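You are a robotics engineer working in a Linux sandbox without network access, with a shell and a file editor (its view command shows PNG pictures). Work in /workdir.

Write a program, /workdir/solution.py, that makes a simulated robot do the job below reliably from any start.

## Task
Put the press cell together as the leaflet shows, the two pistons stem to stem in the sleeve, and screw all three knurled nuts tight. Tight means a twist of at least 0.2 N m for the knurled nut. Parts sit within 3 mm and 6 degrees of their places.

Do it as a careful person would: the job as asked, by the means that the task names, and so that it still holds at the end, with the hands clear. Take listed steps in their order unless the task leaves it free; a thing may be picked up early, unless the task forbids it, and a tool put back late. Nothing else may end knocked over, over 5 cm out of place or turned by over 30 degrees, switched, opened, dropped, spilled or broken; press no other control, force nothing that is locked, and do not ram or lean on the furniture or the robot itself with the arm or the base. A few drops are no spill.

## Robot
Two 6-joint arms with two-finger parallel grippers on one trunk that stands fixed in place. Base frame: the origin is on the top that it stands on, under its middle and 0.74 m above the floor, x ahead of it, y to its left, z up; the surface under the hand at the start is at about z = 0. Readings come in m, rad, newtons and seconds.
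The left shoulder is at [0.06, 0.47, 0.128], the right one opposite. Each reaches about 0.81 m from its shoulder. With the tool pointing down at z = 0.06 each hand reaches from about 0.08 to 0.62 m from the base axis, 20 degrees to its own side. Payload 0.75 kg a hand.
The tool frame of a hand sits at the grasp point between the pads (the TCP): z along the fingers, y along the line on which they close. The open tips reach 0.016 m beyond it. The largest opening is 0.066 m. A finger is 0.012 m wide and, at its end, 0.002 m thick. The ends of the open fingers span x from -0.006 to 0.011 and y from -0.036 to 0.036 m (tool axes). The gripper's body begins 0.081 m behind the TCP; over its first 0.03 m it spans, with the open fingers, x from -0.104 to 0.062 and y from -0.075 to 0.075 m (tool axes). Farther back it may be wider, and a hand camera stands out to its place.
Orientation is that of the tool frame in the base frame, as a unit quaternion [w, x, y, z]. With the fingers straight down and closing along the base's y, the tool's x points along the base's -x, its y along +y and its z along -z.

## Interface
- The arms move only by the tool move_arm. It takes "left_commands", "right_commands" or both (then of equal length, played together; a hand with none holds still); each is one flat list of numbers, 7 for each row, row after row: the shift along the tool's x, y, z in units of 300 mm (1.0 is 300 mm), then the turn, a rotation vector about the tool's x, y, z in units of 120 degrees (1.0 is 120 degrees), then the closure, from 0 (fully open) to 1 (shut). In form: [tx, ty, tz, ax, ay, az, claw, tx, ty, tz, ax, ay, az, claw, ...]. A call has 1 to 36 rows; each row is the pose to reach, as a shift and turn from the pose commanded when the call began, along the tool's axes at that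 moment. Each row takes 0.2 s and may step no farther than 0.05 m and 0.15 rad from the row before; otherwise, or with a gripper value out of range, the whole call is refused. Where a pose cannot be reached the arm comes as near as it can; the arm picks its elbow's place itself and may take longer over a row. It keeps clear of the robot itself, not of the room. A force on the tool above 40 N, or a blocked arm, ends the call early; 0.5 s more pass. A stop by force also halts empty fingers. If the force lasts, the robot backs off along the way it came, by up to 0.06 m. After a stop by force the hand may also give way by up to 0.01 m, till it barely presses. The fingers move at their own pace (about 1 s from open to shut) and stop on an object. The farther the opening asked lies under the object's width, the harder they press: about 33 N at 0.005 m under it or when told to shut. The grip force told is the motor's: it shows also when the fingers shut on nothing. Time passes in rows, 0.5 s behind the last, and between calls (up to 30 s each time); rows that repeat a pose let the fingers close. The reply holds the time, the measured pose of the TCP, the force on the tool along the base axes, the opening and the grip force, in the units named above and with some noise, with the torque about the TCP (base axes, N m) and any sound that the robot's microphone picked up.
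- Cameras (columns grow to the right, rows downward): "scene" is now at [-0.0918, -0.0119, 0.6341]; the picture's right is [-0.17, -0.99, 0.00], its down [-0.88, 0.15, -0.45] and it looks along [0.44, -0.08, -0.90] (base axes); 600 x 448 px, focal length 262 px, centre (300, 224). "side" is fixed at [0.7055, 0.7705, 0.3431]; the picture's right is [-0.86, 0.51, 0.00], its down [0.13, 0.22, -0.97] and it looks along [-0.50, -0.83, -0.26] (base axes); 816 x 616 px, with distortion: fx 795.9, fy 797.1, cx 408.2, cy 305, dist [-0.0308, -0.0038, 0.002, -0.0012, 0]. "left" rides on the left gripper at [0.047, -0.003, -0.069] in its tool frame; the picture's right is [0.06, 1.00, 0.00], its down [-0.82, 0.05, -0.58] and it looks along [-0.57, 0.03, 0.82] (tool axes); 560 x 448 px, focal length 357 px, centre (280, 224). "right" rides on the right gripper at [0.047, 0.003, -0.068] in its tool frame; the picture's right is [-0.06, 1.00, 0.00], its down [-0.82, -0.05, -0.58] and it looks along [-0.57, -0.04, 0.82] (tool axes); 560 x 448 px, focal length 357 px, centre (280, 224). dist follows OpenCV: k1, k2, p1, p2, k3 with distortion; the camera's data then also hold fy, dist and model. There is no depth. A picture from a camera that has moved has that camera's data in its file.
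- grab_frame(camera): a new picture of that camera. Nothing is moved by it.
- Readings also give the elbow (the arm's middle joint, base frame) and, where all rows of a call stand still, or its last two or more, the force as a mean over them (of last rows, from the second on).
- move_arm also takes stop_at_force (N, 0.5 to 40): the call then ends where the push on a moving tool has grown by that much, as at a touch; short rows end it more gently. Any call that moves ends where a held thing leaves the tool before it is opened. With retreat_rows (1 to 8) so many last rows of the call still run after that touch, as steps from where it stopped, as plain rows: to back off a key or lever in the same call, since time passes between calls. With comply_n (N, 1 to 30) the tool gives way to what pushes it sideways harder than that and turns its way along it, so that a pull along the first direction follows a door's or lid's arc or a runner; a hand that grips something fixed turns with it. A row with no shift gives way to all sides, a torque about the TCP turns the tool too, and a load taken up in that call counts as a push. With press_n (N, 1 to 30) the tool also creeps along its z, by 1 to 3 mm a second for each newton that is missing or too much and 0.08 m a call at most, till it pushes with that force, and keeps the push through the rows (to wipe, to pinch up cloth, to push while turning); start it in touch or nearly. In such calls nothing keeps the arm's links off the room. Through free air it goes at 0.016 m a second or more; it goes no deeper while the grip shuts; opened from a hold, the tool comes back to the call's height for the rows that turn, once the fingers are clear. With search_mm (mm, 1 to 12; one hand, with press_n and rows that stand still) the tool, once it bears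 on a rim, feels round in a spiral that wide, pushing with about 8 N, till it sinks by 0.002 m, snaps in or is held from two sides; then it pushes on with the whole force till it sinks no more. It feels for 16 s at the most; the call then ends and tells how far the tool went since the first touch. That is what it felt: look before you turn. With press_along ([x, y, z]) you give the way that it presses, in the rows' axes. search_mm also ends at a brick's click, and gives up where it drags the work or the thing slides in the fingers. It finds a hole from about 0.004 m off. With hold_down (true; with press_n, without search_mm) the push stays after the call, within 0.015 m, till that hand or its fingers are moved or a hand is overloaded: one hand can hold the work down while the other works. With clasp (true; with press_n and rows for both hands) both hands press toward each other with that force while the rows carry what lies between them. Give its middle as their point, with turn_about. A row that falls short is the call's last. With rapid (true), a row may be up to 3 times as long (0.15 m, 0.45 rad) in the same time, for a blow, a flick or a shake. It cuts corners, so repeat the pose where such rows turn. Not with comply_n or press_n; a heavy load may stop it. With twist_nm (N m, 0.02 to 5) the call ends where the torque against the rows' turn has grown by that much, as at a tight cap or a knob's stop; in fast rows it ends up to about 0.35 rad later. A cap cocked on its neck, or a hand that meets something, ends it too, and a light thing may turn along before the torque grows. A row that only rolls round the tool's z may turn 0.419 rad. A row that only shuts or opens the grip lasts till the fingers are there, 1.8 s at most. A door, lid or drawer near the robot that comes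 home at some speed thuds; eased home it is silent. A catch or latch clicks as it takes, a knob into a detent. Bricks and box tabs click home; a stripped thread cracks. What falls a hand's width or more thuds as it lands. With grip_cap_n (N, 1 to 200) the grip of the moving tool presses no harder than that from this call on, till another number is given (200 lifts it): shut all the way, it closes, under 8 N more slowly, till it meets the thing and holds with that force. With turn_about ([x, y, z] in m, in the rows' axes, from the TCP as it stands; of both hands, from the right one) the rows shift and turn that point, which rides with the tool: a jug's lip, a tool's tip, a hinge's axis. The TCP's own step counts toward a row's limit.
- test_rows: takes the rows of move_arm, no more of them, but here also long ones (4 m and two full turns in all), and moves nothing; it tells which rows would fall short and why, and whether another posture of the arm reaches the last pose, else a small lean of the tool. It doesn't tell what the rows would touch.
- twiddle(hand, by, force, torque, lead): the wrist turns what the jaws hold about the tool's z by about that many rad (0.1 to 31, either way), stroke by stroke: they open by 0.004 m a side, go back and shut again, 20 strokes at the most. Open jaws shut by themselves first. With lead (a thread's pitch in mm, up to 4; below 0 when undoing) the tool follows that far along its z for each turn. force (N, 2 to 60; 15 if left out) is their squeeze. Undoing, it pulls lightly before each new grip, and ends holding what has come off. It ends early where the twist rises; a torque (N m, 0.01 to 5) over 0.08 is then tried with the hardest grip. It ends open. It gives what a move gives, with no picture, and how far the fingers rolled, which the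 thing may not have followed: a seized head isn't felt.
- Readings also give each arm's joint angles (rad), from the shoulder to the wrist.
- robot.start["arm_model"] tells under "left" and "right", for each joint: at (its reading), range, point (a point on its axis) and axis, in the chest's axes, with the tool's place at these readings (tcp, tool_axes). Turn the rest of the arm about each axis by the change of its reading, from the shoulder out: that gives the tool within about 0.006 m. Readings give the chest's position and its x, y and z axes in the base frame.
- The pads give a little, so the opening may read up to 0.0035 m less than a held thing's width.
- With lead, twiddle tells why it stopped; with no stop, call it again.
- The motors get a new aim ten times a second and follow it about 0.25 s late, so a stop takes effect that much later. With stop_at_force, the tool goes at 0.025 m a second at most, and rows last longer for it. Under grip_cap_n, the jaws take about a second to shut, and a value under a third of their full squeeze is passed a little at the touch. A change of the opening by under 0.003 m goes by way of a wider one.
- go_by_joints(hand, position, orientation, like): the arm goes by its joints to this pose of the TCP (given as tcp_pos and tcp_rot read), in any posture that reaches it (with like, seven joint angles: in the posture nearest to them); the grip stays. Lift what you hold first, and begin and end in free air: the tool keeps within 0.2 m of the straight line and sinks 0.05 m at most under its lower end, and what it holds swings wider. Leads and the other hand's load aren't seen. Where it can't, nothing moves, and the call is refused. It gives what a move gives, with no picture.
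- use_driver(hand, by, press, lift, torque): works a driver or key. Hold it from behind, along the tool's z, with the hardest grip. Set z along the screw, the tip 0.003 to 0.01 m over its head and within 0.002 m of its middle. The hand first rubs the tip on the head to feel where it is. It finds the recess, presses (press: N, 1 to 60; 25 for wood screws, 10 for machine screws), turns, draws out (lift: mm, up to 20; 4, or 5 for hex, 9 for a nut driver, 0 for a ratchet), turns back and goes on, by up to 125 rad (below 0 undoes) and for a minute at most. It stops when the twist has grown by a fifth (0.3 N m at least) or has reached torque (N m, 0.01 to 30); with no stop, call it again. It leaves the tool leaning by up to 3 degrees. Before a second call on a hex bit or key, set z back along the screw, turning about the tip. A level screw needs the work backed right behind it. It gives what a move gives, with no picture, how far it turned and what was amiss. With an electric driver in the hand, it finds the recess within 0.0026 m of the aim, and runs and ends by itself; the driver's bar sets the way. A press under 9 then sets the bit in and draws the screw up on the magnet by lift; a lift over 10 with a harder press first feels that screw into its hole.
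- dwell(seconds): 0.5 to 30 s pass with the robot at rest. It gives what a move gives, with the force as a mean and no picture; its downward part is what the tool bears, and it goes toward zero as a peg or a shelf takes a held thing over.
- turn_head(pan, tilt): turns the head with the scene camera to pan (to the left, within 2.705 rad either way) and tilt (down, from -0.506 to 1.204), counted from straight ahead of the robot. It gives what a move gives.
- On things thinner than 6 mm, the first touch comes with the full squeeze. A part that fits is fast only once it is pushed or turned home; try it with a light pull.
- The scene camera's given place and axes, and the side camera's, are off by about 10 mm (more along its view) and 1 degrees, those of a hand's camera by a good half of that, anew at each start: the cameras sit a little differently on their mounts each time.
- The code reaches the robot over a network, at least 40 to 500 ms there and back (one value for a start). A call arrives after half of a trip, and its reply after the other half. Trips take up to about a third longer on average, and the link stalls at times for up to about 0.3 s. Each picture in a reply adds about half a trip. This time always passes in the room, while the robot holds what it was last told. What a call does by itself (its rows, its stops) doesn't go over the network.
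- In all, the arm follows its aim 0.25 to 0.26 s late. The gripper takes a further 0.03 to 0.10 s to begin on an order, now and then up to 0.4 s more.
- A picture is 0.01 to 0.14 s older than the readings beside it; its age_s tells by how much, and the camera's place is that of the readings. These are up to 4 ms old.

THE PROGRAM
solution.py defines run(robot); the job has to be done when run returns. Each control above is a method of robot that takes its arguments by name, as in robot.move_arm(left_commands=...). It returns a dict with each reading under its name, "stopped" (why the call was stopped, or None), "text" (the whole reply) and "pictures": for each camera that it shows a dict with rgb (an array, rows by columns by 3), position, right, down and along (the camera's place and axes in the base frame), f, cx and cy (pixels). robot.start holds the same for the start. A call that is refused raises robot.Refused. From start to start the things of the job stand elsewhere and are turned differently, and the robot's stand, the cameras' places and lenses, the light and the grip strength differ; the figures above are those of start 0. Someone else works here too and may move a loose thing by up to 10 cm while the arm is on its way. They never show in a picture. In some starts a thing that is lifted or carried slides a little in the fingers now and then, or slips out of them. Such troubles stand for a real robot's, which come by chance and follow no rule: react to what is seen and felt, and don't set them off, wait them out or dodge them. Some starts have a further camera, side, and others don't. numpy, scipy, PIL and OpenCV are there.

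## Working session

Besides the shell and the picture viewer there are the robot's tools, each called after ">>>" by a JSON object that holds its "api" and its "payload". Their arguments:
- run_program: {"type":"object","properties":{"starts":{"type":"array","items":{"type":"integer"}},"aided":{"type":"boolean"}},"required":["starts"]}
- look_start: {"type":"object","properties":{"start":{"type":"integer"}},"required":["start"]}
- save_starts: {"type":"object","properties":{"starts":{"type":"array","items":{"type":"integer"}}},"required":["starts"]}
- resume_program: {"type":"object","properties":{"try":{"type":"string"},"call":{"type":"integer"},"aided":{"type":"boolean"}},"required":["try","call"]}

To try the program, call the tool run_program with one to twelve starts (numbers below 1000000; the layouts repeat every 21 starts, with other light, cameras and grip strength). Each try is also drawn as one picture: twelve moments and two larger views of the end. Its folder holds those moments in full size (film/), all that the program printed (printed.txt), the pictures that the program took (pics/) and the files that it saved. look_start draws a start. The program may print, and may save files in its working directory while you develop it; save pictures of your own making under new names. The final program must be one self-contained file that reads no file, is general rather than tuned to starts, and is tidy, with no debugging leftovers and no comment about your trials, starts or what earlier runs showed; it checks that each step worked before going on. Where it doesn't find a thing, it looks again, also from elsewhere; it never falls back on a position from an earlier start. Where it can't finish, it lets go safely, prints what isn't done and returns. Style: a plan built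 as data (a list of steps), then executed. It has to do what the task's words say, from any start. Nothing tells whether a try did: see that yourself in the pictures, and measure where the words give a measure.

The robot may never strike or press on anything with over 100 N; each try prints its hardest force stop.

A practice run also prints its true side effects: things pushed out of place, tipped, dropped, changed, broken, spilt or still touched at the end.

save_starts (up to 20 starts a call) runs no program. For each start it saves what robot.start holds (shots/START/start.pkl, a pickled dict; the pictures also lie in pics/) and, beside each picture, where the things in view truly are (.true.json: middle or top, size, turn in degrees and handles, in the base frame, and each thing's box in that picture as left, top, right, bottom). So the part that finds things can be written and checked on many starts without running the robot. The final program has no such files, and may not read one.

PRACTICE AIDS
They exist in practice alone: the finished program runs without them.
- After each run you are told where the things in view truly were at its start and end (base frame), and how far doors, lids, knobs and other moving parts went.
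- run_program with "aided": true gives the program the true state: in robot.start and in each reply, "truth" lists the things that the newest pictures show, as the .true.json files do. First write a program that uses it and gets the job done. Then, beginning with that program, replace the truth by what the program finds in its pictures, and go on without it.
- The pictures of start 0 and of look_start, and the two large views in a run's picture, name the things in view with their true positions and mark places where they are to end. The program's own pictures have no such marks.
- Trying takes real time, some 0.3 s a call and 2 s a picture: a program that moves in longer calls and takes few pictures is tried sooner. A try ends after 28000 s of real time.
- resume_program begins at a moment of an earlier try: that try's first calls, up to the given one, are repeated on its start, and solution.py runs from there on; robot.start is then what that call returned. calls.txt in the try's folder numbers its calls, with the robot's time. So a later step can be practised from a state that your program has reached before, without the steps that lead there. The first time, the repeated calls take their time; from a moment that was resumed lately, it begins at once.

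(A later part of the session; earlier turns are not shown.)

```bash
cd /workdir && cat src/00_head.py src/10_kin.py src/20_shapes.py src/21_parts.py
```

```text
"""Assemble the press cell as the leaflet shows and screw its three nuts tight."""
import itertools
from collections import namedtuple

import cv2
import numpy as np
from scipy.optimize import least_squares
from scipy.spatial.transform import Rotation

MM = 0.001
DEG = np.pi / 180
UP = np.array([0.0, 0.0, 1.0])
norm = np.linalg.norm


class Trouble(Exception):
    """A step did not work; the message tells what was seen or felt."""


# ---------------------------------------------------------------- poses

def turn(axis, angle):
    """Rotation matrices about axis 0, 1 or 2, for one angle or an array of them."""
    c, s = np.cos(angle), np.sin(angle)
    i, j = (axis + 1) % 3, (axis + 2) % 3
    R = np.zeros(np.shape(angle) + (3, 3))
    R[..., axis, axis] = 1
    R[..., i, i], R[..., i, j], R[..., j, i], R[..., j, j] = c, -s, s, c
    return R


def pose(R=np.eye(3), p=(0.0, 0.0, 0.0)):
    T = np.zeros(np.broadcast_shapes(np.shape(R)[:-2], np.shape(p)[:-1]) + (4, 4))
    T[..., :3, :3], T[..., :3, 3], T[..., 3, 3] = R, p, 1
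    return T


def inv(T):
    R = np.swapaxes(T[..., :3, :3], -1, -2)
    return pose(R, -(R @ T[..., :3, 3:])[..., 0])


def shifted(T, by):
    return pose(p=by) @ T


def apply(T, points):
    return points @ np.swapaxes(T[..., :3, :3], -1, -2) + T[..., None, :3, 3]


def point(T, p):
    return T[..., :3, :3] @ np.asarray(p, float) + T[..., :3, 3]


def rotvec(R):
    return Rotation.from_matrix(R).as_rotvec()


def rotmat(v):
    return Rotation.from_rotvec(v).as_matrix()


def to_six(T):
    return np.concatenate([T[..., :3, 3], rotvec(T[..., :3, :3])], -1)


def from_six(x):
    return pose(rotmat(x[..., 3:]), x[..., :3])


def wrap(angle, period=2 * np.pi):
    return (angle + period / 2) % period - period / 2


def heading(v):
    return np.arctan2(v[1], v[0])


def flat(angle):
    return np.array([np.cos(angle), np.sin(angle), 0.0])


def swing(a, b):
    """The smallest rotation that takes direction a to direction b."""
    axis = np.cross(a, b)
    return rotmat(axis / (norm(axis) + 1e-12) * np.arctan2(norm(axis), np.dot(a, b)))


# ---------------------------------------------------------------- the robot's build

SIDE = {'left': 1.0, 'right': -1.0}
UPPER_ARM, ELBOW_BEND, FOREARM, HAND = 0.30585, 0.19595, 0.3, 0.1997
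LOW = np.array([-3.054, -1.815, 0.035, -3.054, -1.832, -3.054])
HIGH = np.array([3.054, 1.221, 3.106, 3.054, 2.199, 3.054])
WRIST_TO_TOOL = turn(1, np.pi / 2)
OPEN = 0.066
TIP = np.array([5.4, 0.0, 12.15]) * MM      # middle of the finger ends, tool frame


def shoulder(side):
    return np.array([0.06, 0.47 * SIDE[side], 0.128])


def chain(side, q):
    """Points on the six joint axes, the axes and the tool pose, for joint angles q (..., 6)."""
    q = np.moveaxis(np.asarray(q, float), -1, 0)
    s = -SIDE[side]
    waist = turn(2, s * q[0])
    fore = waist @ turn(1, q[1] + q[2] - np.pi / 2)
    rolled = fore @ turn(0, s * q[3])
    R = rolled @ turn(1, q[4]) @ turn(0, s * q[5]) @ WRIST_TO_TOOL
    elbow = shoulder(side) + (waist @ turn(1, q[1] + ELBOW_BEND))[..., 2] * UPPER_ARM
    wrist = elbow + fore[..., 0] * FOREARM
    root = np.broadcast_to(shoulder(side), elbow.shape)
    points = np.stack([root, root, elbow, wrist, wrist, wrist], -2)
    axes = np.stack([s * waist[..., 2], waist[..., 1], waist[..., 1],
                     s * fore[..., 0], rolled[..., 1], s * R[..., 2]], -2)
    return points, axes, pose(R, wrist + R[..., 2] * HAND)


def forward(side, q):
    return chain(side, q)[2]


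def inverse(side, T, branch):
    """Joint angles for tool poses T with the wrist bent down (branch 1) or up (-1); nan if too far."""
    s = -SIDE[side]
    w = T[..., :3, 3] - T[..., :3, 2] * HAND - shoulder(side)
    out, far = np.hypot(w[..., 0], w[..., 1]), norm(w, axis=-1)
    with np.errstate(invalid='ignore'):
        at_root = np.arccos((UPPER_ARM**2 + far**2 - FOREARM**2) / (2 * UPPER_ARM * far))
        at_elbow = np.arccos((UPPER_ARM**2 + FOREARM**2 - far**2) / (2 * UPPER_ARM * FOREARM))
    waist = np.arctan2(w[..., 1], w[..., 0])
    lift = np.arctan2(out, w[..., 2]) - at_root - ELBOW_BEND
    bend = np.pi - at_elbow + ELBOW_BEND
    M = turn(1, np.pi / 2 - lift - bend) @ turn(2, -waist) @ T[..., :3, :3] @ WRIST_TO_TOOL.T
    return np.stack([s * waist, lift, bend,
                     s * np.arctan2(branch * M[..., 1, 0], -branch * M[..., 2, 0]),
                     branch * np.arccos(np.clip(M[..., 0, 0], -1, 1)),
                     s * np.arctan2(branch * M[..., 0, 1], branch * M[..., 0, 2])], -1)


def inverse_near(side, T, q):
    """The joint angles for T that lie nearest to q."""
    options = q + wrap(np.array([inverse(side, T, branch) for branch in (1, -1)]) - q)
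    best = options[np.argmin(norm(options - q, axis=1))]
    if abs(best[4]) < 0.03:                 # straight wrist: only the sum of the two rolls counts
        best[3], best[4], best[5] = q[3], best[4] * np.cos(best[3] - q[3]), best[3] + best[5] - q[3]
    return q + wrap(best - q)


def joint_room(q):
    return np.nan_to_num(np.minimum(q - LOW, HIGH - q).min(-1), nan=-1.0)


def weight_torques(side, q):
    """The torques (N m) that the arm's own weight puts on its joints."""
    points, axes, T = chain(side, q)
    root, elbow, wrist = points[..., 0, :], points[..., 2, :], points[..., 3, :]
    masses = [(0.8, root + 0.7 * (elbow - root), 2), (0.85, elbow + 0.62 * (wrist - elbow), 3),
              (0.25, point(T, [0, 0, -0.13]), 5), (0.6, point(T, [-0.025, 0, -0.09]), 6)]
    return sum((np.cross(at[..., None, :] - points, -9.81 * kg * UP) * axes).sum(-1)
               * (np.arange(6) < joints) for kg, at, joints in masses)


def skin(sections, gap=6.0):
    """Points on a body given by rectangular sections (x0, x1, y0, y1, mm behind the finger ends)."""
    def span(a, b, length):
        return np.linspace(a, b, int(np.ceil(length / gap)) + 1)

    sections, points = np.array(sections, float), []
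    for a, b in zip(sections, sections[1:]):
        for x0, x1, y0, y1, back in span(a, b, np.abs(b - a).max()):
            points += [(x, y, -back) for x in span(x0, x1, x1 - x0) for y in span(y0, y1, y1 - y0)
                       if x in (x0, x1) or y in (y0, y1) or back == sections[0, 4]]
    return np.unique(points, axis=0) * MM + TIP * UP


FINGER = skin([(0.4, 10.4, 0, 2, 0), (-18, 24.5, 5, 24.5, 50), (-25, 29.5, 7, 26, 66),
               (-18, 21, 8, 26.5, 90)], 5.0)
PALM = np.vstack([
    skin([(-17, 19, -75, 75, 91), (-17, 19, -75, 75, 115)], 7.0),                       # rail
    skin([(-32, 32, -60, 60, 108), (-32, 32, -60, 60, 115)], 8.0),                      # back plate
    skin([(-39, -24, -15, 15, 103), (-39, -24, -15, 15, 120)]),                         # motor
    skin([(-104, -39, -24, 24, 113), (-116, -39, -24, 24, 140), (-80, -39, -24, 24, 156)], 8.0),
    skin([(17, 40, -3, 3, 99), (17, 40, -3, 3, 105)]),                                  # camera stalk
    skin([(52, 56, -9, 9, 90), (39, 62, -9, 9, 100), (48, 52, -9, 9, 111)])])           # camera
HAND_BALLS = np.array([                                                                 # x, y, z, radius
    (0, -60, -91, 27), (0, 60, -91, 27), (0, -25, -91, 36), (0, 25, -91, 36), (50, 0, -88, 16),
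    (-88, 0, -121, 36), (-45, 0, -114, 30), (-8, 0, -125, 36), (-8, 0, -160, 42)]) * MM
FINGER_BALLS = np.array([(5, 3, 4, 11), (4, 8, -14, 17), (2, 14, -36, 25), (2, 17, -59, 31)]) * MM


def both_fingers(finger, width):
    one = finger + np.eye(finger.shape[1])[1] * width / 2
    return np.vstack([one, one * (1 - 2 * np.eye(finger.shape[1])[1])])


def arm_balls(side, q):
    """Centres and radii of balls that cover the links from above the shoulder to the wrist."""
    points = chain(side, q)[0]
    root, elbow, wrist = (points[..., k, None, :] for k in (0, 2, 3))
    upper, fore = np.linspace(0.45, 1, 5)[:, None], np.linspace(0.14, 1, 7)[:, None]
    centres = np.concatenate([root + upper * (elbow - root), elbow + fore * (wrist - elbow)], -2)
    return centres, np.r_[[0.06] * 5, [0.045] * 7]


# ---------------------------------------------------------------- the parts' shapes

class Shape:
    """Turned bodies with upright axes, and perhaps one flat plate, given in mm.

    A turned body is (x, y, profile); the profile lists (radius, z) with the solid on its left.
    """

    def __init__(self, bodies, outline=None):
        self.walls = np.array([(x, y, *a, *b) for x, y, profile in bodies
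                               for a, b in zip(profile, profile[1:])], float) * MM
        self.outline = None if outline is None else np.array(outline) * MM
        self.height = self.walls[:, 5].max()
        rims = np.unique(np.vstack([self.walls[:, :4], self.walls[:, [0, 1, 4, 5]]]), axis=0)
        self.rims = rims[rims[:, 2] > 0]
        self.cloud = self.creases(4 * MM)[0]
        self.radius = norm(self.cloud[:, :2], axis=1).max()

    def creases(self, gap):
        """Points on all sharp edges, and the edges' directions there."""
        points, along = [], []
        for x, y, r, z in self.rims:
            a = np.linspace(0, 2 * np.pi, max(8, int(2 * np.pi * r / gap)), endpoint=False)
            points.append(np.c_[x + r * np.cos(a), y + r * np.sin(a), z + 0 * a])
            along.append(np.c_[-np.sin(a), np.cos(a), 0 * a])
        if self.outline is not None:
            for z in (0, self.height):
                corners = np.c_[self.outline, np.full(len(self.outline), z)]
                line = polyline(np.vstack([corners, corners[:1]]), gap)
                points.append(line[0])
                along.append(line[1])
        return np.vstack(points), np.vstack(along)

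    def edges(self, eye, gap):
        """The edges that show from the eye: creases and the flanks of round walls."""
        lines = [self.creases(gap)]
        for x, y, r, foot, r_top, top in self.walls:
            far = np.hypot(eye[0] - x, eye[1] - y)
            if r == r_top and top > foot and far > 1.1 * r:
                for a in heading(eye[:2] - (x, y)) + np.arccos(r / far) * np.array([-1, 1]):
                    lines.append(polyline(np.array([(x, y, foot), (x, y, top)]) + r * flat(a), gap))
        points, along = (np.vstack(column) for column in zip(*lines))
        shown = ~self.hides(points, eye)
        if self.outline is not None:
            facing = (np.cross(along, UP) * (eye - points)).sum(1) > 0
            in_hole = norm(points[:, None, :2] - self.rims[:, :2], axis=2).min(1) < 7 * MM
            shown &= (points[:, 2] > self.height / 2) | (facing & ~in_hole)
        return points[shown], along[shown]

    def hides(self, points, eye):
        """Whether a turned body stands between each point and the eye."""
        x, y, r0, z0, r1, z1 = self.walls.T
        length = np.hypot(r1 - r0, z1 - z0)
        a, b = (z1 - z0) / length, (r0 - r1) / length
        ray = (eye - points) / norm(eye - points, axis=1, keepdims=True)
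        ox, oy, oz, (vx, vy, vz) = points[:, :1] - x, points[:, 1:2] - y, points[:, 2:] - z0, ray.T[..., None]
        c0, c1 = a * r0 - b * oz, -b * vz
        square = a * a * (vx * vx + vy * vy) - c1 * c1 + 1e-15
        half = a * a * (ox * vx + oy * vy) - c0 * c1
        root = np.sqrt(np.maximum(half * half - square * (a * a * (ox * ox + oy * oy) - c0 * c0), 0))
        t = np.stack([-half - root, root - half]) / square
        dr, dz = np.hypot(ox + t * vx, oy + t * vy) - r0, oz + t * vz
        run = a * dz - b * dr
        return ((t > 0.3 * MM) & (t < norm(eye - points, axis=1, keepdims=True))
                & (np.abs(a * dr + b * dz) < 1e-6) & (run > 0) & (run < length)).any((0, 2))


def polyline(corners, gap):
    """Evenly spread points on a chain of straight lines, and the lines' directions there."""
    points, along = [], []
    for a, b in zip(corners, corners[1:]):
        count = max(1, int(norm(b - a) / gap))
        points.append(a + (np.arange(count)[:, None] + 0.5) / count * (b - a))
        along.append(np.tile((b - a) / norm(b - a), (count, 1)))
    return np.vstack(points), np.vstack(along)


class Lines:
    """A thing known by some straight edges that always show."""

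    def __init__(self, *chains):
        self.chains = [np.array(corners, float) for corners in chains]

    def edges(self, eye, gap):
        return tuple(np.vstack(column) for column in zip(*(polyline(c, gap) for c in self.chains)))


POSTS = np.array([45 * flat((90 + 120 * k) * DEG)[:2] for k in range(3)])       # mm
POST = [(3.9, 12.5), (3.9, 94.9), (7.7, 94.9), (7.7, 102.9), (3.85, 102.9), (3.85, 124), (0, 124)]
BASE = Shape([(0, 0, [(0, 0), (55.3, 0), (55.3, 12.5), (0, 12.5)])] + [(x, y, POST) for x, y in POSTS])
FINGER_EDGES = Lines(*[
    (np.array(edge) + (0, OPEN / 2 / MM, TIP[2] / MM)) * (MM, side * MM, MM) for side in (-1, 1)
    for edge in ([(10.7, 2.31, -1.5), (17.53, 17.74, -36)], [(-0.06, 0.15, -1.5), (-17.67, 5.05, -50)],
                 [(1.8, 0, 0), (9.1, 0, 0)])])
```

```bash
cd /workdir && cat src/30_room.py src/40_vision.py src/50_calib.py
```

```text
# ---------------------------------------------------------------- obstacles and ways round them

MAST = np.array([0.0, 0.0, 0.08]), np.array([-0.165, 0.0, 0.67])
FIXTURES = [(0, 0, 0.052, 0, 0.066), (0, 0, 0.037, 0, 0.102), (-0.15, 0, 0.11, 0.59, 0.76)] + [
    (x, y, r, 0, top) for y in (-0.47, 0.47)                    # upright drums: x, y, radius, foot, top
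    for x, r, top in ((0.06, 0.11, 0.008), (0.06, 0.072, 0.085), (0.06, 0.055, 0.18),
                      (-0.03, 0.055, 0.065), (-0.09, 0.06, 0.065))]
LEAFLET_HALF_WIDTH, LEAFLET_DEPTH, LEAFLET_HEIGHT, LEAFLET_SLOPE = 0.21, 0.193, 0.265, 62 * DEG


def rod_distance(points, a, b):
    share = ((points - a) * (b - a)).sum(-1, keepdims=True) / ((b - a)**2).sum(-1, keepdims=True)
    return norm(points - a - np.clip(share, 0, 1) * (b - a), axis=-1)


def drum_distance(points, drum):
    x, y, r, foot, top = drum
    out = np.hypot(points[..., 0] - x, points[..., 1] - y) - r
    over = np.maximum(points[..., 2] - top, foot - points[..., 2])
    return np.where((out > 0) & (over > 0), np.hypot(out, over), np.maximum(out, over))


def leaflet_distance(points, leaflet):
    """Distance to the leaflet's stand; its frame is at the middle of the lower edge, y to the back."""
    x, y, z = np.moveaxis(apply(inv(leaflet), points), -1, 0)
    faces = np.stack([np.abs(x) - LEAFLET_HALF_WIDTH, y - LEAFLET_DEPTH,
                      np.maximum(z * np.cos(LEAFLET_SLOPE) - y * np.sin(LEAFLET_SLOPE),
                                 z - LEAFLET_HEIGHT)])
    return norm(np.maximum(faces, 0), axis=0) + np.minimum(faces.max(0), 0)


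class Room:
    """What one arm has to keep clear of."""

    def __init__(self, side, drums, leaflet, other_joints):
        self.side, self.drums, self.leaflet = side, list(drums), leaflet
        other = 'left' if side == 'right' else 'right'
        points, _, T = chain(other, other_joints)
        self.rods = [(*MAST, 0.03), (points[0], points[2], 0.08), (points[2], points[3], 0.07),
                     (points[3], point(T, [0, 0, -0.07]), 0.13)]

    def robot_distance(self, points):
        gaps = [rod_distance(points, a, b) - r for a, b, r in self.rods]
        if self.leaflet is not None:
            gaps.append(leaflet_distance(points, self.leaflet) - 0.008)
        return np.min(gaps, 0)

    def link_gap(self, q):
        """Least gap (m) of the links, and between the hand and its own arm."""
        centres, radii = arm_balls(self.side, q)
        gaps = [self.robot_distance(centres), centres[..., 2] - 0.02]
        gaps += [drum_distance(centres, d) for d in FIXTURES[:3] + self.drums if d[4] > 0.06]
        points, _, T = chain(self.side, q)
        root, elbow, wrist = (points[..., k, None, :] for k in (0, 2, 3))
        hand = apply(T, HAND_BALLS[:-2, :3])
        own = np.minimum(rod_distance(hand, root, elbow) - 0.04, rod_distance(hand, elbow, wrist) - 0.03)
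        return np.minimum((np.min(gaps, 0) - radii).min(-1), (own - HAND_BALLS[:-2, 3]).min(-1))

    def ball_gap(self, T, balls, floor=0.0):
        """Least gap of balls (x, y, z, radius) that ride with the tool at poses T."""
        centres = apply(T, balls[:, :3])
        low, high = centres.reshape(-1, 3).min(0), centres.reshape(-1, 3).max(0)
        gaps = [self.robot_distance(centres), centres[..., 2] - floor]
        for drum in FIXTURES + self.drums:
            if norm(np.clip(drum[:2], low[:2], high[:2]) - drum[:2]) < drum[2] + 0.07:
                gaps.append(drum_distance(centres, drum))
        return (np.min(gaps, 0) - balls[:, 3]).min(-1)

    def hand_gap(self, T, width):
        """Least gap of the hand's true outline at poses T; the finger ends may come down to the table."""
        outline = np.vstack([PALM, both_fingers(FINGER, width)])
        balls = np.vstack([np.c_[outline, np.zeros(len(outline))], HAND_BALLS[-2:]])
        return self.ball_gap(T, balls, floor=np.where(balls[:, 2] > -0.04, -0.03, 0.0))

    def way(self, start, goal, balls):
        """Joint postures from start to goal whose straight connections are clear, or None."""
        def gap(q):
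            return np.minimum(self.link_gap(q), self.ball_gap(forward(self.side, q), balls, floor=0.03))

        def clear(a, b):
            q = np.linspace(a, b, int(np.abs((b - a) * lever).sum() / 0.015) + 2)
            return (gap(q) >= needed(q)).all()

        def needed(q):                      # near either end, no more room than that end has
            away = norm((q[:, None] - ends) * lever, axis=-1)
            return np.minimum(0.02, (end_gaps - 0.003 + 0.25 * away).min(-1))

        lever = np.array([0.5, 0.5, 0.4, 0.2, 0.2, 0.1])
        ends = np.array([start, goal])
        end_gaps = gap(ends)
        if clear(start, goal):
            return [start, goal]
        rng = np.random.default_rng(0)
        for spread in (0.12, 0.3, 0.7):
            share = np.clip(rng.uniform(-0.3, 1.3, (150, 1)) + rng.normal(0, spread, (150, 6)), 0, 1)
            nodes = start + share * (goal - start) + spread * rng.normal(
                [0, -1, -1, 0, 1, 0], [0.5, 1.5, 1.5, 0.5, 1.5, 0.5], (150, 6))
            nodes = np.vstack([ends, nodes[(gap(nodes) >= needed(nodes)) & (joint_room(nodes) > 0.1)]])
            length = norm((nodes[:, None] - nodes) * lever, axis=-1) + 0.03
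            cost, before = np.full(length.shape, np.inf), {0: None}
            cost[0, 1:] = length[0, 1:]
            for _ in range(1200):
                i, j = np.unravel_index(np.argmin(cost + 1.5 * length[1]), cost.shape)
                so_far, cost[i, j] = cost[i, j], np.inf
                if np.isinf(so_far):
                    break
                if not clear(nodes[i], nodes[j]):
                    continue
                before[j] = i
                if j == 1:
                    route = [1]
                    while before[route[0]] is not None:
                        route.insert(0, before[route[0]])
                    return list(nodes[route])
                cost[j] = so_far + length[j]
                cost[:, list(before)] = np.inf
        return None


# ---------------------------------------------------------------- measuring in pictures

Fit = namedtuple('Fit', 'pose score weight')    # weight: inverse covariance in the thing's own axes


class Picture:
    """A camera picture together with the camera's pose, as well as that is known."""

    def __init__(self, data):
        self.rgb = np.asarray(data['rgb'])
        self.focal, self.centre = data['f'], np.array([data['cx'], data['cy']]) - 0.5
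        axes = np.array([data['right'], data['down'], data['along']]).T
        self.camera = pose(Rotation.from_matrix(axes).as_matrix(), data['position'])
        self.tone = cv2.GaussianBlur(np.sqrt(self.rgb.astype(np.float32) + 10) * 16, (0, 0), 0.7)
        self.grain = max(0.35, float(np.median(np.abs(self.tone[::3, 2:] - self.tone[::3, :-2]))) * 0.6)
        self.covered = np.zeros(self.rgb.shape[:2], np.uint8)
        self.solids = []                        # (shape, pose) of things that may stand in the way

    def pixels(self, points):
        seen = apply(inv(self.camera), points)
        return seen[..., :2] / np.maximum(seen[..., 2:], 1e-3) * self.focal + self.centre

    def ground(self, pixel, height=0.0):
        """Where the ray of a pixel meets a level plane."""
        ray = self.camera[:3, :3] @ np.append((pixel - self.centre) / self.focal, 1)
        return self.camera[:3, 3] + ray * (height - self.camera[2, 3]) / min(ray[2], -1e-3)

    def scale(self, at):
        """Pixels to the metre at a place."""
        return self.focal / max(0.05, point(inv(self.camera), at)[2])

    def cover(self, points, rim=4):
        """Leave out of all measuring what lies within the hull of these points."""
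        points = points[apply(inv(self.camera), points)[:, 2] > 5 * MM]
        if len(points):
            hull = cv2.convexHull(self.pixels(points).round().astype(np.int32))
            cv2.fillConvexPoly(self.covered, hull, 1)
            cv2.polylines(self.covered, [hull], True, 1, 2 * rim)

    def shows(self, pixels):
        height, width = self.covered.shape
        x, y = np.clip(pixels, 0, (width - 1, height - 1)).round().astype(int).T
        return (x > 2) & (y > 2) & (x < width - 3) & (y < height - 3) & (self.covered[y, x] == 0)

    def outline(self, shape, T, spacing=2.5):
        """The edge points of a shape at pose T that show, their pixels and the normals there."""
        eye = self.camera[:3, 3]
        points, along = shape.edges(point(inv(T), eye), spacing / self.scale(T[:3, 3]))
        placed = apply(T, points)
        pixels = self.pixels(placed)
        tangent = self.pixels(apply(T, points + along * 1e-4)) - pixels
        shown = self.shows(pixels) & (norm(tangent, axis=1) > 2e-5 * self.scale(T[:3, 3]))
        for solid, at in self.solids:
            shown[shown] = ~solid.hides(apply(inv(at), placed[shown]), point(inv(at), eye))
        normals = tangent[shown] @ [[0, 1], [-1, 0]] / norm(tangent[shown], axis=1, keepdims=True)
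        return points[shown], pixels[shown], normals

    def steps(self, pixels, normals, reach):
        """Offsets along the normals at which the colour steps, and how clearly (0 to 1)."""
        offsets = np.arange(-reach - 1, reach + 1.1, 0.5)
        profile = 0
        for aside in (-1, 0, 1):
            at = (pixels + aside * normals @ [[0, 1], [-1, 0]])[:, None] + offsets[:, None] * normals[:, None]
            profile = profile + cv2.remap(self.tone, at.astype(np.float32), None, cv2.INTER_CUBIC,
                                          borderMode=cv2.BORDER_REPLICATE) / 3
        slope = np.sqrt(((profile[:, 2:] - profile[:, :-2])**2).mean(2))
        a, b, c = slope[:, :-2], slope[:, 1:-1], slope[:, 2:]
        peak = (b > a) & (b >= c)
        return (offsets[2:-2] + peak * 0.25 * (a - c) / np.minimum(a - 2 * b + c, -1e-6),
                peak * b**3 / (b**3 + (3.5 * self.grain)**3))

    def fit(self, shape, T, spread, about=(0, 0, 0), widths=(2.5, 1.5, 1.0, 0.7), start=None):
        """Lay a shape onto the picture's edges.

        T is where it is expected and spread how far off that may be: three shifts and three turns
        in the shape's own axes, the turns about the given point. widths are the search widths (px).
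        """
        about = pose(p=about)
        expected, T = T @ about, (T if start is None else start) @ about
        prior = np.diag(1 / np.square(spread))
        score, weight = 0.0, np.zeros((6, 6))
        for width in widths:
            points, pixels, normals = self.outline(shape, T @ inv(about))
            if len(points) < 8:
                return Fit(expected @ inv(about), 0.0, np.zeros((6, 6)))
            points = points - about[:3, 3]
            offsets, clear = self.steps(pixels, normals, int(2.5 * width + 1.5))
            for _ in range(4):
                miss = offsets - ((self.pixels(apply(T, points)) - pixels) * normals).sum(1)[:, None]
                pull = clear * np.exp(-0.5 * (miss / width)**2)
                total = pull.sum(1)
                trust = total / (total + 0.3) / max(width, 1.0)**2
                relative = inv(self.camera) @ T
                seen = apply(relative, points)
                change = (np.c_[normals, -(normals * seen[:, :2]).sum(1) / seen[:, 2]]
                          * self.focal / seen[:, 2:]) @ relative[:3, :3]
                J = np.c_[change, np.cross(points, change)]
                weight = J.T @ (J * trust[:, None])
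                T = T @ from_six(np.linalg.solve(weight + prior, J.T @ (
                    trust * (pull * miss).sum(1) / (total + 1e-9)) - prior @ to_six(inv(expected) @ T)))
            score = pull.max(1).mean()
        return Fit(T @ inv(about), score, weight)

    def search(self, shape, poses, reach):
        """Try each pose at all shifts within reach (m) across the view; the best score and its pose."""
        blur = float(np.clip(self.scale(poses[0][:3, 3]) * 0.7 * MM, 0.6, 2.0))
        gx, gy = (cv2.Sobel(self.tone, -1, *order) / 8 for order in ((1, 0), (0, 1)))
        field = np.dstack([(gx * gx - gy * gy).mean(2), (2 * gx * gy).mean(2)])
        field *= ((self.covered == 0) / (norm(field, axis=2) + (3 * self.grain)**2))[..., None]
        r = int(min(reach * self.scale(poses[0][:3, 3]), 110)) + 1
        field = np.pad(cv2.GaussianBlur(field, (0, 0), blur).transpose(2, 0, 1), ((0, 0), (r, r), (r, r)))
        best = (-1.0, poses[0])
        for T in poses:
            points, pixels, normals = self.outline(shape, T, 2.5 * blur)
            votes = np.zeros((2 * r + 1, 2 * r + 1), np.float32)
            for (x, y), (a, b) in zip(pixels.round().astype(int).tolist(), normals.tolist()):
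                patch = field[:, y:y + 2 * r + 1, x:x + 2 * r + 1]
                votes += patch[0] * (a * a - b * b) + patch[1] * (2 * a * b)
            _, top, _, at = cv2.minMaxLoc(votes / (len(points) + 5))
            if len(points) and top > best[0]:
                middle = point(T, points.mean(0))
                moved = self.ground(self.pixels(middle[None])[0] + at - r, middle[2])
                best = (top, shifted(T, moved - middle))
        return best


# ---------------------------------------------------------------- where a hand truly is

class Calibration:
    """Turns joint readings into true poses, learnt from views of the base and of the own fingers.

    The unknowns are the camera's seat on the hand (6), the joints' zeros (6) and their give under
    the arm's weight (6).
    """

    USUAL = np.r_[np.zeros(12), np.array([0, -0.05, -0.15, -0.05, -0.35, 0]) * DEG]
    SPREAD = np.r_[np.array([5, 5, 10]) * MM, np.array([0.6] * 3 + [0.9, 0.7, 0.8, 2.5, 1.6, 1.5]
                                                       + [0.01, 0.1, 0.12, 0.2, 0.25, 0.2]) * DEG]
    NOISE = np.r_[[0.3 * MM] * 3, [0.1 * DEG] * 3]

    def __init__(self, side, told_mount):
        self.side, self.told_mount = side, told_mount
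        self.errors = self.USUAL.copy()
        self.fingers = None                     # tool pose in the camera's frame, and its weight
        self.views = []                         # joint readings, base pose in the camera's frame, weight

    def true_joints(self, q, errors=None):
        errors = self.errors if errors is None else errors
        return q + errors[6:12] + errors[12:] * weight_torques(self.side, q)

    def read_joints(self, true):
        q = true - self.errors[6:12]
        return q - self.errors[12:] * weight_torques(self.side, q)

    def mount(self, errors=None):
        errors = self.errors if errors is None else errors
        return shifted(self.told_mount, errors[:3]) @ pose(rotmat(errors[3:6]))

    def whitener(self, fit, noise):
        scatter = np.linalg.inv(fit.weight + np.eye(6)) + np.diag(np.square(noise))
        return np.linalg.cholesky(np.linalg.inv(scatter)).T

    def see_fingers(self, picture):
        """Fit the open fingers in a picture whose camera pose is given in the tool frame."""
        fit = picture.fit(FINGER_EDGES, pose(), self.SPREAD[:6], widths=(14, 10, 7, 4, 2.5, 1.5, 1, 0.7))
        if fit.score > 0.7:
            self.fingers = inv(picture.camera) @ fit.pose, self.whitener(fit, self.NOISE / 2)
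        return fit.score

    def see_base(self, q, picture, fit):
        self.views.append((q, inv(picture.camera) @ fit.pose, self.whitener(fit, self.NOISE)))

    def solve(self, base, base_spread):
        """Fit the unknowns to all views; the base's pose and each view's miss in standard deviations."""
        q, seen, whiten = (np.array(column) for column in zip(*self.views))
        spread = np.r_[self.SPREAD, base_spread, base_spread, base_spread / 0.05]

        def unpack(x):
            x = x * spread
            return self.USUAL + x[:18], shifted(base, [*x[18:20], 0]) @ pose(turn(2, x[20]))

        def misses(x):
            errors, at = unpack(x)
            mount = self.mount(errors)
            cameras = forward(self.side, self.true_joints(q, errors)) @ mount
            rows = [(whiten @ to_six(inv(cameras @ seen) @ at)[..., None]).ravel(), x]
            if self.fingers:
                rows.append(self.fingers[1] @ to_six(inv(mount @ self.fingers[0])))
            return np.concatenate(rows)

        first = np.r_[(self.errors - self.USUAL) / self.SPREAD, 0, 0, 0]
        result = least_squares(misses, first, loss='soft_l1', f_scale=2.0, ftol=1e-4)
        self.errors, base = unpack(result.x)
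        return base, norm(result.fun[:6 * len(q)].reshape(-1, 6), axis=1)
```

```bash
cd /workdir/dev && cat bot1.py e5.py t9.py dv.py mod.py; sed -n 1,60p vis0.py
```

```text
import json
def read_pose(r, h):
    w, x, y, z = r[h + '_tcp_rot']
    return pose(Rotation.from_quat([x, y, z, w]).as_matrix(), r[h + '_tcp_pos'])
def read_q(r, h): return np.delete(np.array(r[h + '_joint angles']), 2)
class Bot:
    def __init__(s, robot):
        s.r = robot; s.last = robot.start; s.n = 0
        s.cmd = {h: None for h in SIDE}; s.claw = {h: 0.0 for h in SIDE}
        s.f = open('log.jsonl', 'w')
    def call(s, name, tag='', **kw):
        r = getattr(s.r, name)(**kw); s.n += 1
        if 'left_tcp_pos' in r: s.last = r
        d = {k: v for k, v in s.last.items() if k not in ('pictures', 'text', 'arm_model', 'truth')}
        d.update(n=s.n, call=name, tag=tag, truth=r.get('truth'), cmd={h: None if s.cmd[h] is None else s.cmd[h].tolist() for h in SIDE})
        s.f.write(json.dumps(d) + '\n'); s.f.flush()
        if r.get('stopped'): print(s.n, name, tag, 'STOPPED', r['stopped'])
        return r
    def jump(s, h, q, tag=''):
        T = forward(h, q); x, y, z, w = Rotation.from_matrix(T[:3, :3]).as_quat()
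        s.cmd[h] = q
        return s.call('go_by_joints', tag, hand=h, position=T[:3, 3].tolist(), orientation=[w, x, y, z])
    def play(s, h, qs, tag='', **kw):
        for i in range(0, len(qs), 36):
            D = to_six(inv(forward(h, s.cmd[h])) @ forward(h, np.array(qs[i:i + 36])))
            rows = np.c_[D[:, :3] / 0.3, D[:, 3:] / (120 * DEG), np.full(len(D), s.claw[h])]
            s.cmd[h] = np.array(qs[i:i + 36][-1])
            r = s.call('move_arm', tag, **{h + '_commands': rows.ravel().tolist()}, **kw)
        return r
    def follow(s, h, way, tag=''):
        qs = []
        for a, b in zip(way, way[1:]):
            T = forward(h, np.linspace(a, b, 21)); D = to_six(inv(T[:-1]) @ T[1:]) * 20
            n = int(max(norm(D[:, :3], axis=1).max() / 0.04, norm(D[:, 3:], axis=1).max() / 0.14, abs(b - a).max() / 0.2)) + 1
            qs += list(np.linspace(a, b, n + 1)[1:])
        r = s.play(h, qs + qs[-1:], tag)
        if abs(read_q(r, h) - qs[-1]).max() > 0.05: print(s.n, 'DEV', (read_q(r, h) - qs[-1]).round(2), qs[-1].round(2))
    def pic(s, cam, tag=''):
        return s.call('grab_frame', tag, camera=cam)['pictures'][cam]
SAG = np.array([0, 3.1, 1.5, 9.5, 7.5, 10]) * 1e-3; W0 = np.array([3.8, 9, 8.5, 3.8, 3.8, 3.8]) * 1e-3; W1 = np.array([0, 1.45, 0, 0, 0, 0]) * 1e-3
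def run(robot):
    b = Bot(robot); h = 'right'; rng = np.random.default_rng(0)
    b.jump(h, read_q(robot.start, h))
    def now(): return inverse_near(h, read_pose(b.last, h), read_q(b.last, h))
    def step(goal, mode, tag):
        q = now(); T = forward(h, q); tau = weight_torques(h, q); w = W0 + W1 * abs(tau)
        P, A, _ = chain(h, q); J = np.c_[np.cross(A, T[:3, 3] - P), A].T
        e = np.r_[goal[:3, 3] - T[:3, 3], rotvec(goal[:3, :3] @ T[:3, :3].T)]
        wt = 1 / np.array([.3e-3, .3e-3, 1.2e-3, .008, .008, .015]); best = None
        for use in itertools.product((0, 1), repeat=6):
            if mode == 0 and not all(use): continue
            use = np.array(use, float); M = J * use * wt[:, None]
            d = np.linalg.solve(M.T @ M + np.eye(6) * 100, M.T @ (e * wt))
            cost = norm(M @ d - e * wt)**2 + ((M * np.array([1, 2.5, 1.5, 1.5, 1.5, 1.5]) * 1e-3)**2).sum()
            if best is None or cost < best[0]: best = cost, d
        d = best[1]; c = q + d - SAG * tau; push = w * np.clip(d / 0.001, -1, 1)
        b.play(h, [c + push] * 3 + [c] if mode < 2 else [c + push], tag)
        return d, now() - q
    for T0 in (pose(turn(1, np.pi), [0.5, -0.47, 0.08]), pose(turn(2, 0.8) @ turn(1, np.pi - 0.95), [0.45, -0.4, 0.05])):
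        b.follow(h, [b.cmd[h], inverse(h, T0, 1)])
        for mode in (0, 1, 2):
            E = []; D = []
            for k in range(8):
                goal = shifted(T0, rng.uniform(-0.006, 0.006, 3)); E.append([])
                for i in range(5):
                    D.append(step(goal, mode, f'm{mode}')); E[-1].append(read_pose(b.last, h)[:3, 3] - goal[:3, 3])
            E = np.array(E) * 1e3; D = np.array(D) * 1e3; big = abs(D[:, 0]) > 1; over = (D[:, 1] - D[:, 0]) * np.sign(D[:, 0])
            print(mode, 'xy', np.sqrt((E[..., :2]**2).sum(2).mean(0)).round(2), 'z', np.sqrt((E[..., 2]**2).mean(0)).round(2), 'over', [(round(float(over[big[:, j], j].mean()), 1), round(float(over[big[:, j], j].std()), 1)) for j in range(6)])
from dv import *
import time
np.set_printoptions(precision=2)
CAL={}
for run in ('007_start0','007_start2','007_start14'):
    L,P=vis0.load(run); t=[t for t in P[0]['truth'] if t['name']=='press cell base'][0]
    for h in SIDE:
        B=B0=pose(turn(2,t['yaw']*DEG),[*t['centre'][:2],0]); t0=time.time()
        Q=[p for p in P if p['cam']==h and p['tag']=='base']; pics=[Picture(data(p['file'])) for p in Q]
        c=Calibration(h,inv(lib0.read_pose(Q[0],h))@pics[0].camera); qs=[inverse_near(h,pic.camera@inv(c.told_mount),lib0.read_q(p,h)) for p,pic in zip(Q,pics)]
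        m=Picture({**data(Q[0]['file']),'rgb':np.mean([p.rgb for p in pics[:7]],0)}); m.camera=c.told_mount; fs=c.see_fingers(m)
        print('fingers',fs,(inv(c.fingers[0])[:3,3]-c.told_mount[:3,3])*1e3,'grain',pics[0].grain); S=[]
        for q,pic in zip(qs,pics):
            T=forward(h,c.true_joints(q)); pic.camera=T@c.mount()
            for f in np.split(both_fingers(FINGER,OPEN),2): pic.cover(apply(T,f))
            s,G=pic.search(BASE,[B],0.04); f=pic.fit(BASE,G,[.02]*3+[.05]*3,widths=(5,3,2,1.2,.8,.7)); S.append((s,f.score))
            c.see_base(q,pic,f); B,miss=c.solve(B0,.001)
        print(run,h,c.errors[:3]*1e3,c.errors[3:]/DEG,'%.1fs'%(time.time()-t0)); print('  ',miss.round(1)); print('  ',np.array(S).T[1]); CAL[run,h]=(c.told_mount,c.errors)
pickle.dump(CAL,open('cal3.pkl','wb'))
from mod import *
import json,glob,os,pickle,lib0,vis0
from vis0 import grid
def data(f):
    d=json.load(open(f[:-4]+'.json')); d['rgb']=np.ascontiguousarray(cv2.imread(f)[:,:,::-1]); return d
def overlay(pic,items,sc=2,around=None,half=70,gamma=1.0):
    a=(255*(pic.rgb[:,:,::-1]/255.)**gamma).astype(np.uint8); x0=y0=0
    if around is not None:
        c=pic.pixels(np.array(around)[None])[0].astype(int); c=np.clip(c,0,[559,447]); a=np.pad(a,((half,half),(half,half),(0,0)))[c[1]:c[1]+2*half,c[0]:c[0]+2*half]; x0,y0=c-half
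    a=cv2.resize(a,None,fx=sc,fy=sc,interpolation=cv2.INTER_CUBIC)
    for shape,T,col in items:
        for x,y in (pic.outline(shape,T,3)[1]-(x0,y0)+.5)*sc-.5: cv2.circle(a,(int(round(x)),int(round(y))),0 if sc<2.5 else 1,col,-1)
    return a
import glob
_src=''.join(open(f).read() for f in sorted(glob.glob('/workdir/src/[0-9]*.py')))
open('/tmp/sol_all.py','w').write(_src)
exec(compile(_src,'/tmp/sol_all.py','exec'))
np.set_printoptions(suppress=True,linewidth=200,precision=4)
from lib0 import *
import glob, os
def load(run):
    L=[json.loads(l) for l in open(f'/workdir/runs/{run}/log.jsonl')]
    P=[l for l in L if l['call']=='grab_frame']
    F=sorted([f for f in glob.glob(f'/workdir/runs/{run}/pics/*.png') if not os.path.basename(f).startswith('000')],key=lambda f:int(os.path.basename(f).split('_')[0]))
    for p,f in zip(P,F):
        p['file']=f; p['cam']=f.split('_')[-1][:-4]; p['pic']=json.load(open(f[:-4]+'.json'))
    return L,P
class View:
    def __init__(s,p):
        c=p['pic']; s.rgb=cv2.imread(p['file'])[:,:,::-1]
        s.T=pose(np.array([c['right'],c['down'],c['along']]).T,c['position']); u,_,v=np.linalg.svd(s.T[:3,:3]); s.T[:3,:3]=u@v
        s.f=c['f']; s.c=np.array([c['cx'],c['cy']])-0.5
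        s.img=cv2.GaussianBlur(np.sqrt(s.rgb.astype(np.float32)+4)*16,(0,0),0.7)
        s.mask=None
    def px(s,P): return P[...,:2]/P[...,2:]*s.f+s.c
def edges(tubes,eye,step=0.002,check=True):
    P=[];D=[];I=[]
    for k,(x,y,ri,ro,z0,z1) in enumerate(tubes):
        for j,(r,z) in enumerate(((ro,z0),(ro,z1),(ri,z0),(ri,z1))):
            if r<=0: continue
            n=max(12,int(2*np.pi*r/step)); a=np.arange(n)*2*np.pi/n
            P.append(np.c_[x+r*np.cos(a),y+r*np.sin(a),np.full(n,z)]); D.append(np.c_[-np.sin(a),np.cos(a),0*a]); I.append(np.full(n,k*10+j))
        d=np.hypot(eye[0]-x,eye[1]-y)
        if d>ro*1.05:
            n=max(2,int((z1-z0)/step)); z=z0+(np.arange(n)+.5)/n*(z1-z0)
            for sg in (-1,1):
                a=np.arctan2(eye[1]-y,eye[0]-x)+sg*np.arccos(ro/d)
                P.append(np.c_[np.full(n,x+ro*np.cos(a)),np.full(n,y+ro*np.sin(a)),z]); D.append(np.tile([0,0,1.],(n,1))); I.append(np.full(n,k*10+4))
    P=np.vstack(P);D=np.vstack(D);I=np.concatenate(I)
    ok=~hidden(tubes,P,eye)
    return P[ok],D[ok],I[ok]
def hidden(tubes,P,eye,eps=1e-4):
    t=np.asarray(tubes); V=eye-P; vz=np.where(abs(V[:,2:])<1e-9,1e-9,V[:,2:])
    a=(t[:,4]+eps-P[:,2:])/vz; b=(t[:,5]-eps-P[:,2:])/vz
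    lo=np.clip(np.minimum(a,b),0,1); hi=np.clip(np.maximum(a,b),0,1)
    ox=P[:,:1]-t[:,0]; oy=P[:,1:2]-t[:,1]; vx=V[:,:1]; vy=V[:,1:2]
    m=np.clip(-(ox*vx+oy*vy)/(vx*vx+vy*vy+1e-12),lo,hi)
    r=lambda s:np.hypot(ox+s*vx,oy+s*vy)
    return ((hi>lo)&(r(m)<t[:,3]-eps)&(np.maximum(r(lo),r(hi))>t[:,2]+eps)).any(1)
def xf(T,P): return P@T[:3,:3].T+T[:3,3]
def normals(v,T,P,D):
    u=v.px(xf(T,P)); t=v.px(xf(T,P+D*1e-4))-u; L=np.linalg.norm(t,axis=1,keepdims=True)+1e-12; t/=L
    return u,np.c_[-t[:,1],t[:,0]],L[:,0]/1e-4
def peaks(v,u,n,w):
    o=np.arange(-w-1,w+1.01,0.5); t=np.c_[n[:,1],-n[:,0]]; S=0
    for k in (-1,0,1):
        X=(u+k*t)[:,None]+o[None,:,None]*n[:,None]
        S=S+cv2.remap(v.img,X[...,0].astype(np.float32),X[...,1].astype(np.float32),cv2.INTER_CUBIC,borderMode=cv2.BORDER_REPLICATE)/3
    g=np.sqrt(((S[:,2:]-S[:,:-2])**2).mean(2)); a,b,c=g[:,:-2],g[:,1:-1],g[:,2:]
    pk=(b>a)&(b>=c); off=o[2:-2]+0.25*(a-c)/np.minimum(a-2*b+c,-1e-6)*pk
    return off,pk*b**2/(b**2+16)
def fit(v,tubes,T,sig=(6,4,2.5,1.5,1,0.7,0.7),ret=False,step=0.002):
    T=T.copy()
    for s in sig:
        P,D,I=edges(tubes,inv(T)[:3,3],step); u,n,L=normals(v,T,P,D)
        ok=(u[:,0]>3)&(u[:,1]>3)&(u[:,0]<v.img.shape[1]-4)&(u[:,1]<v.img.shape[0]-4)
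        if v.mask is not None: ok[ok]=~v.mask[u[ok,1].astype(int),u[ok,0].astype(int)]
        P,D,I,u,n,L=[a[ok] for a in (P,D,I,u,n,L)]
```

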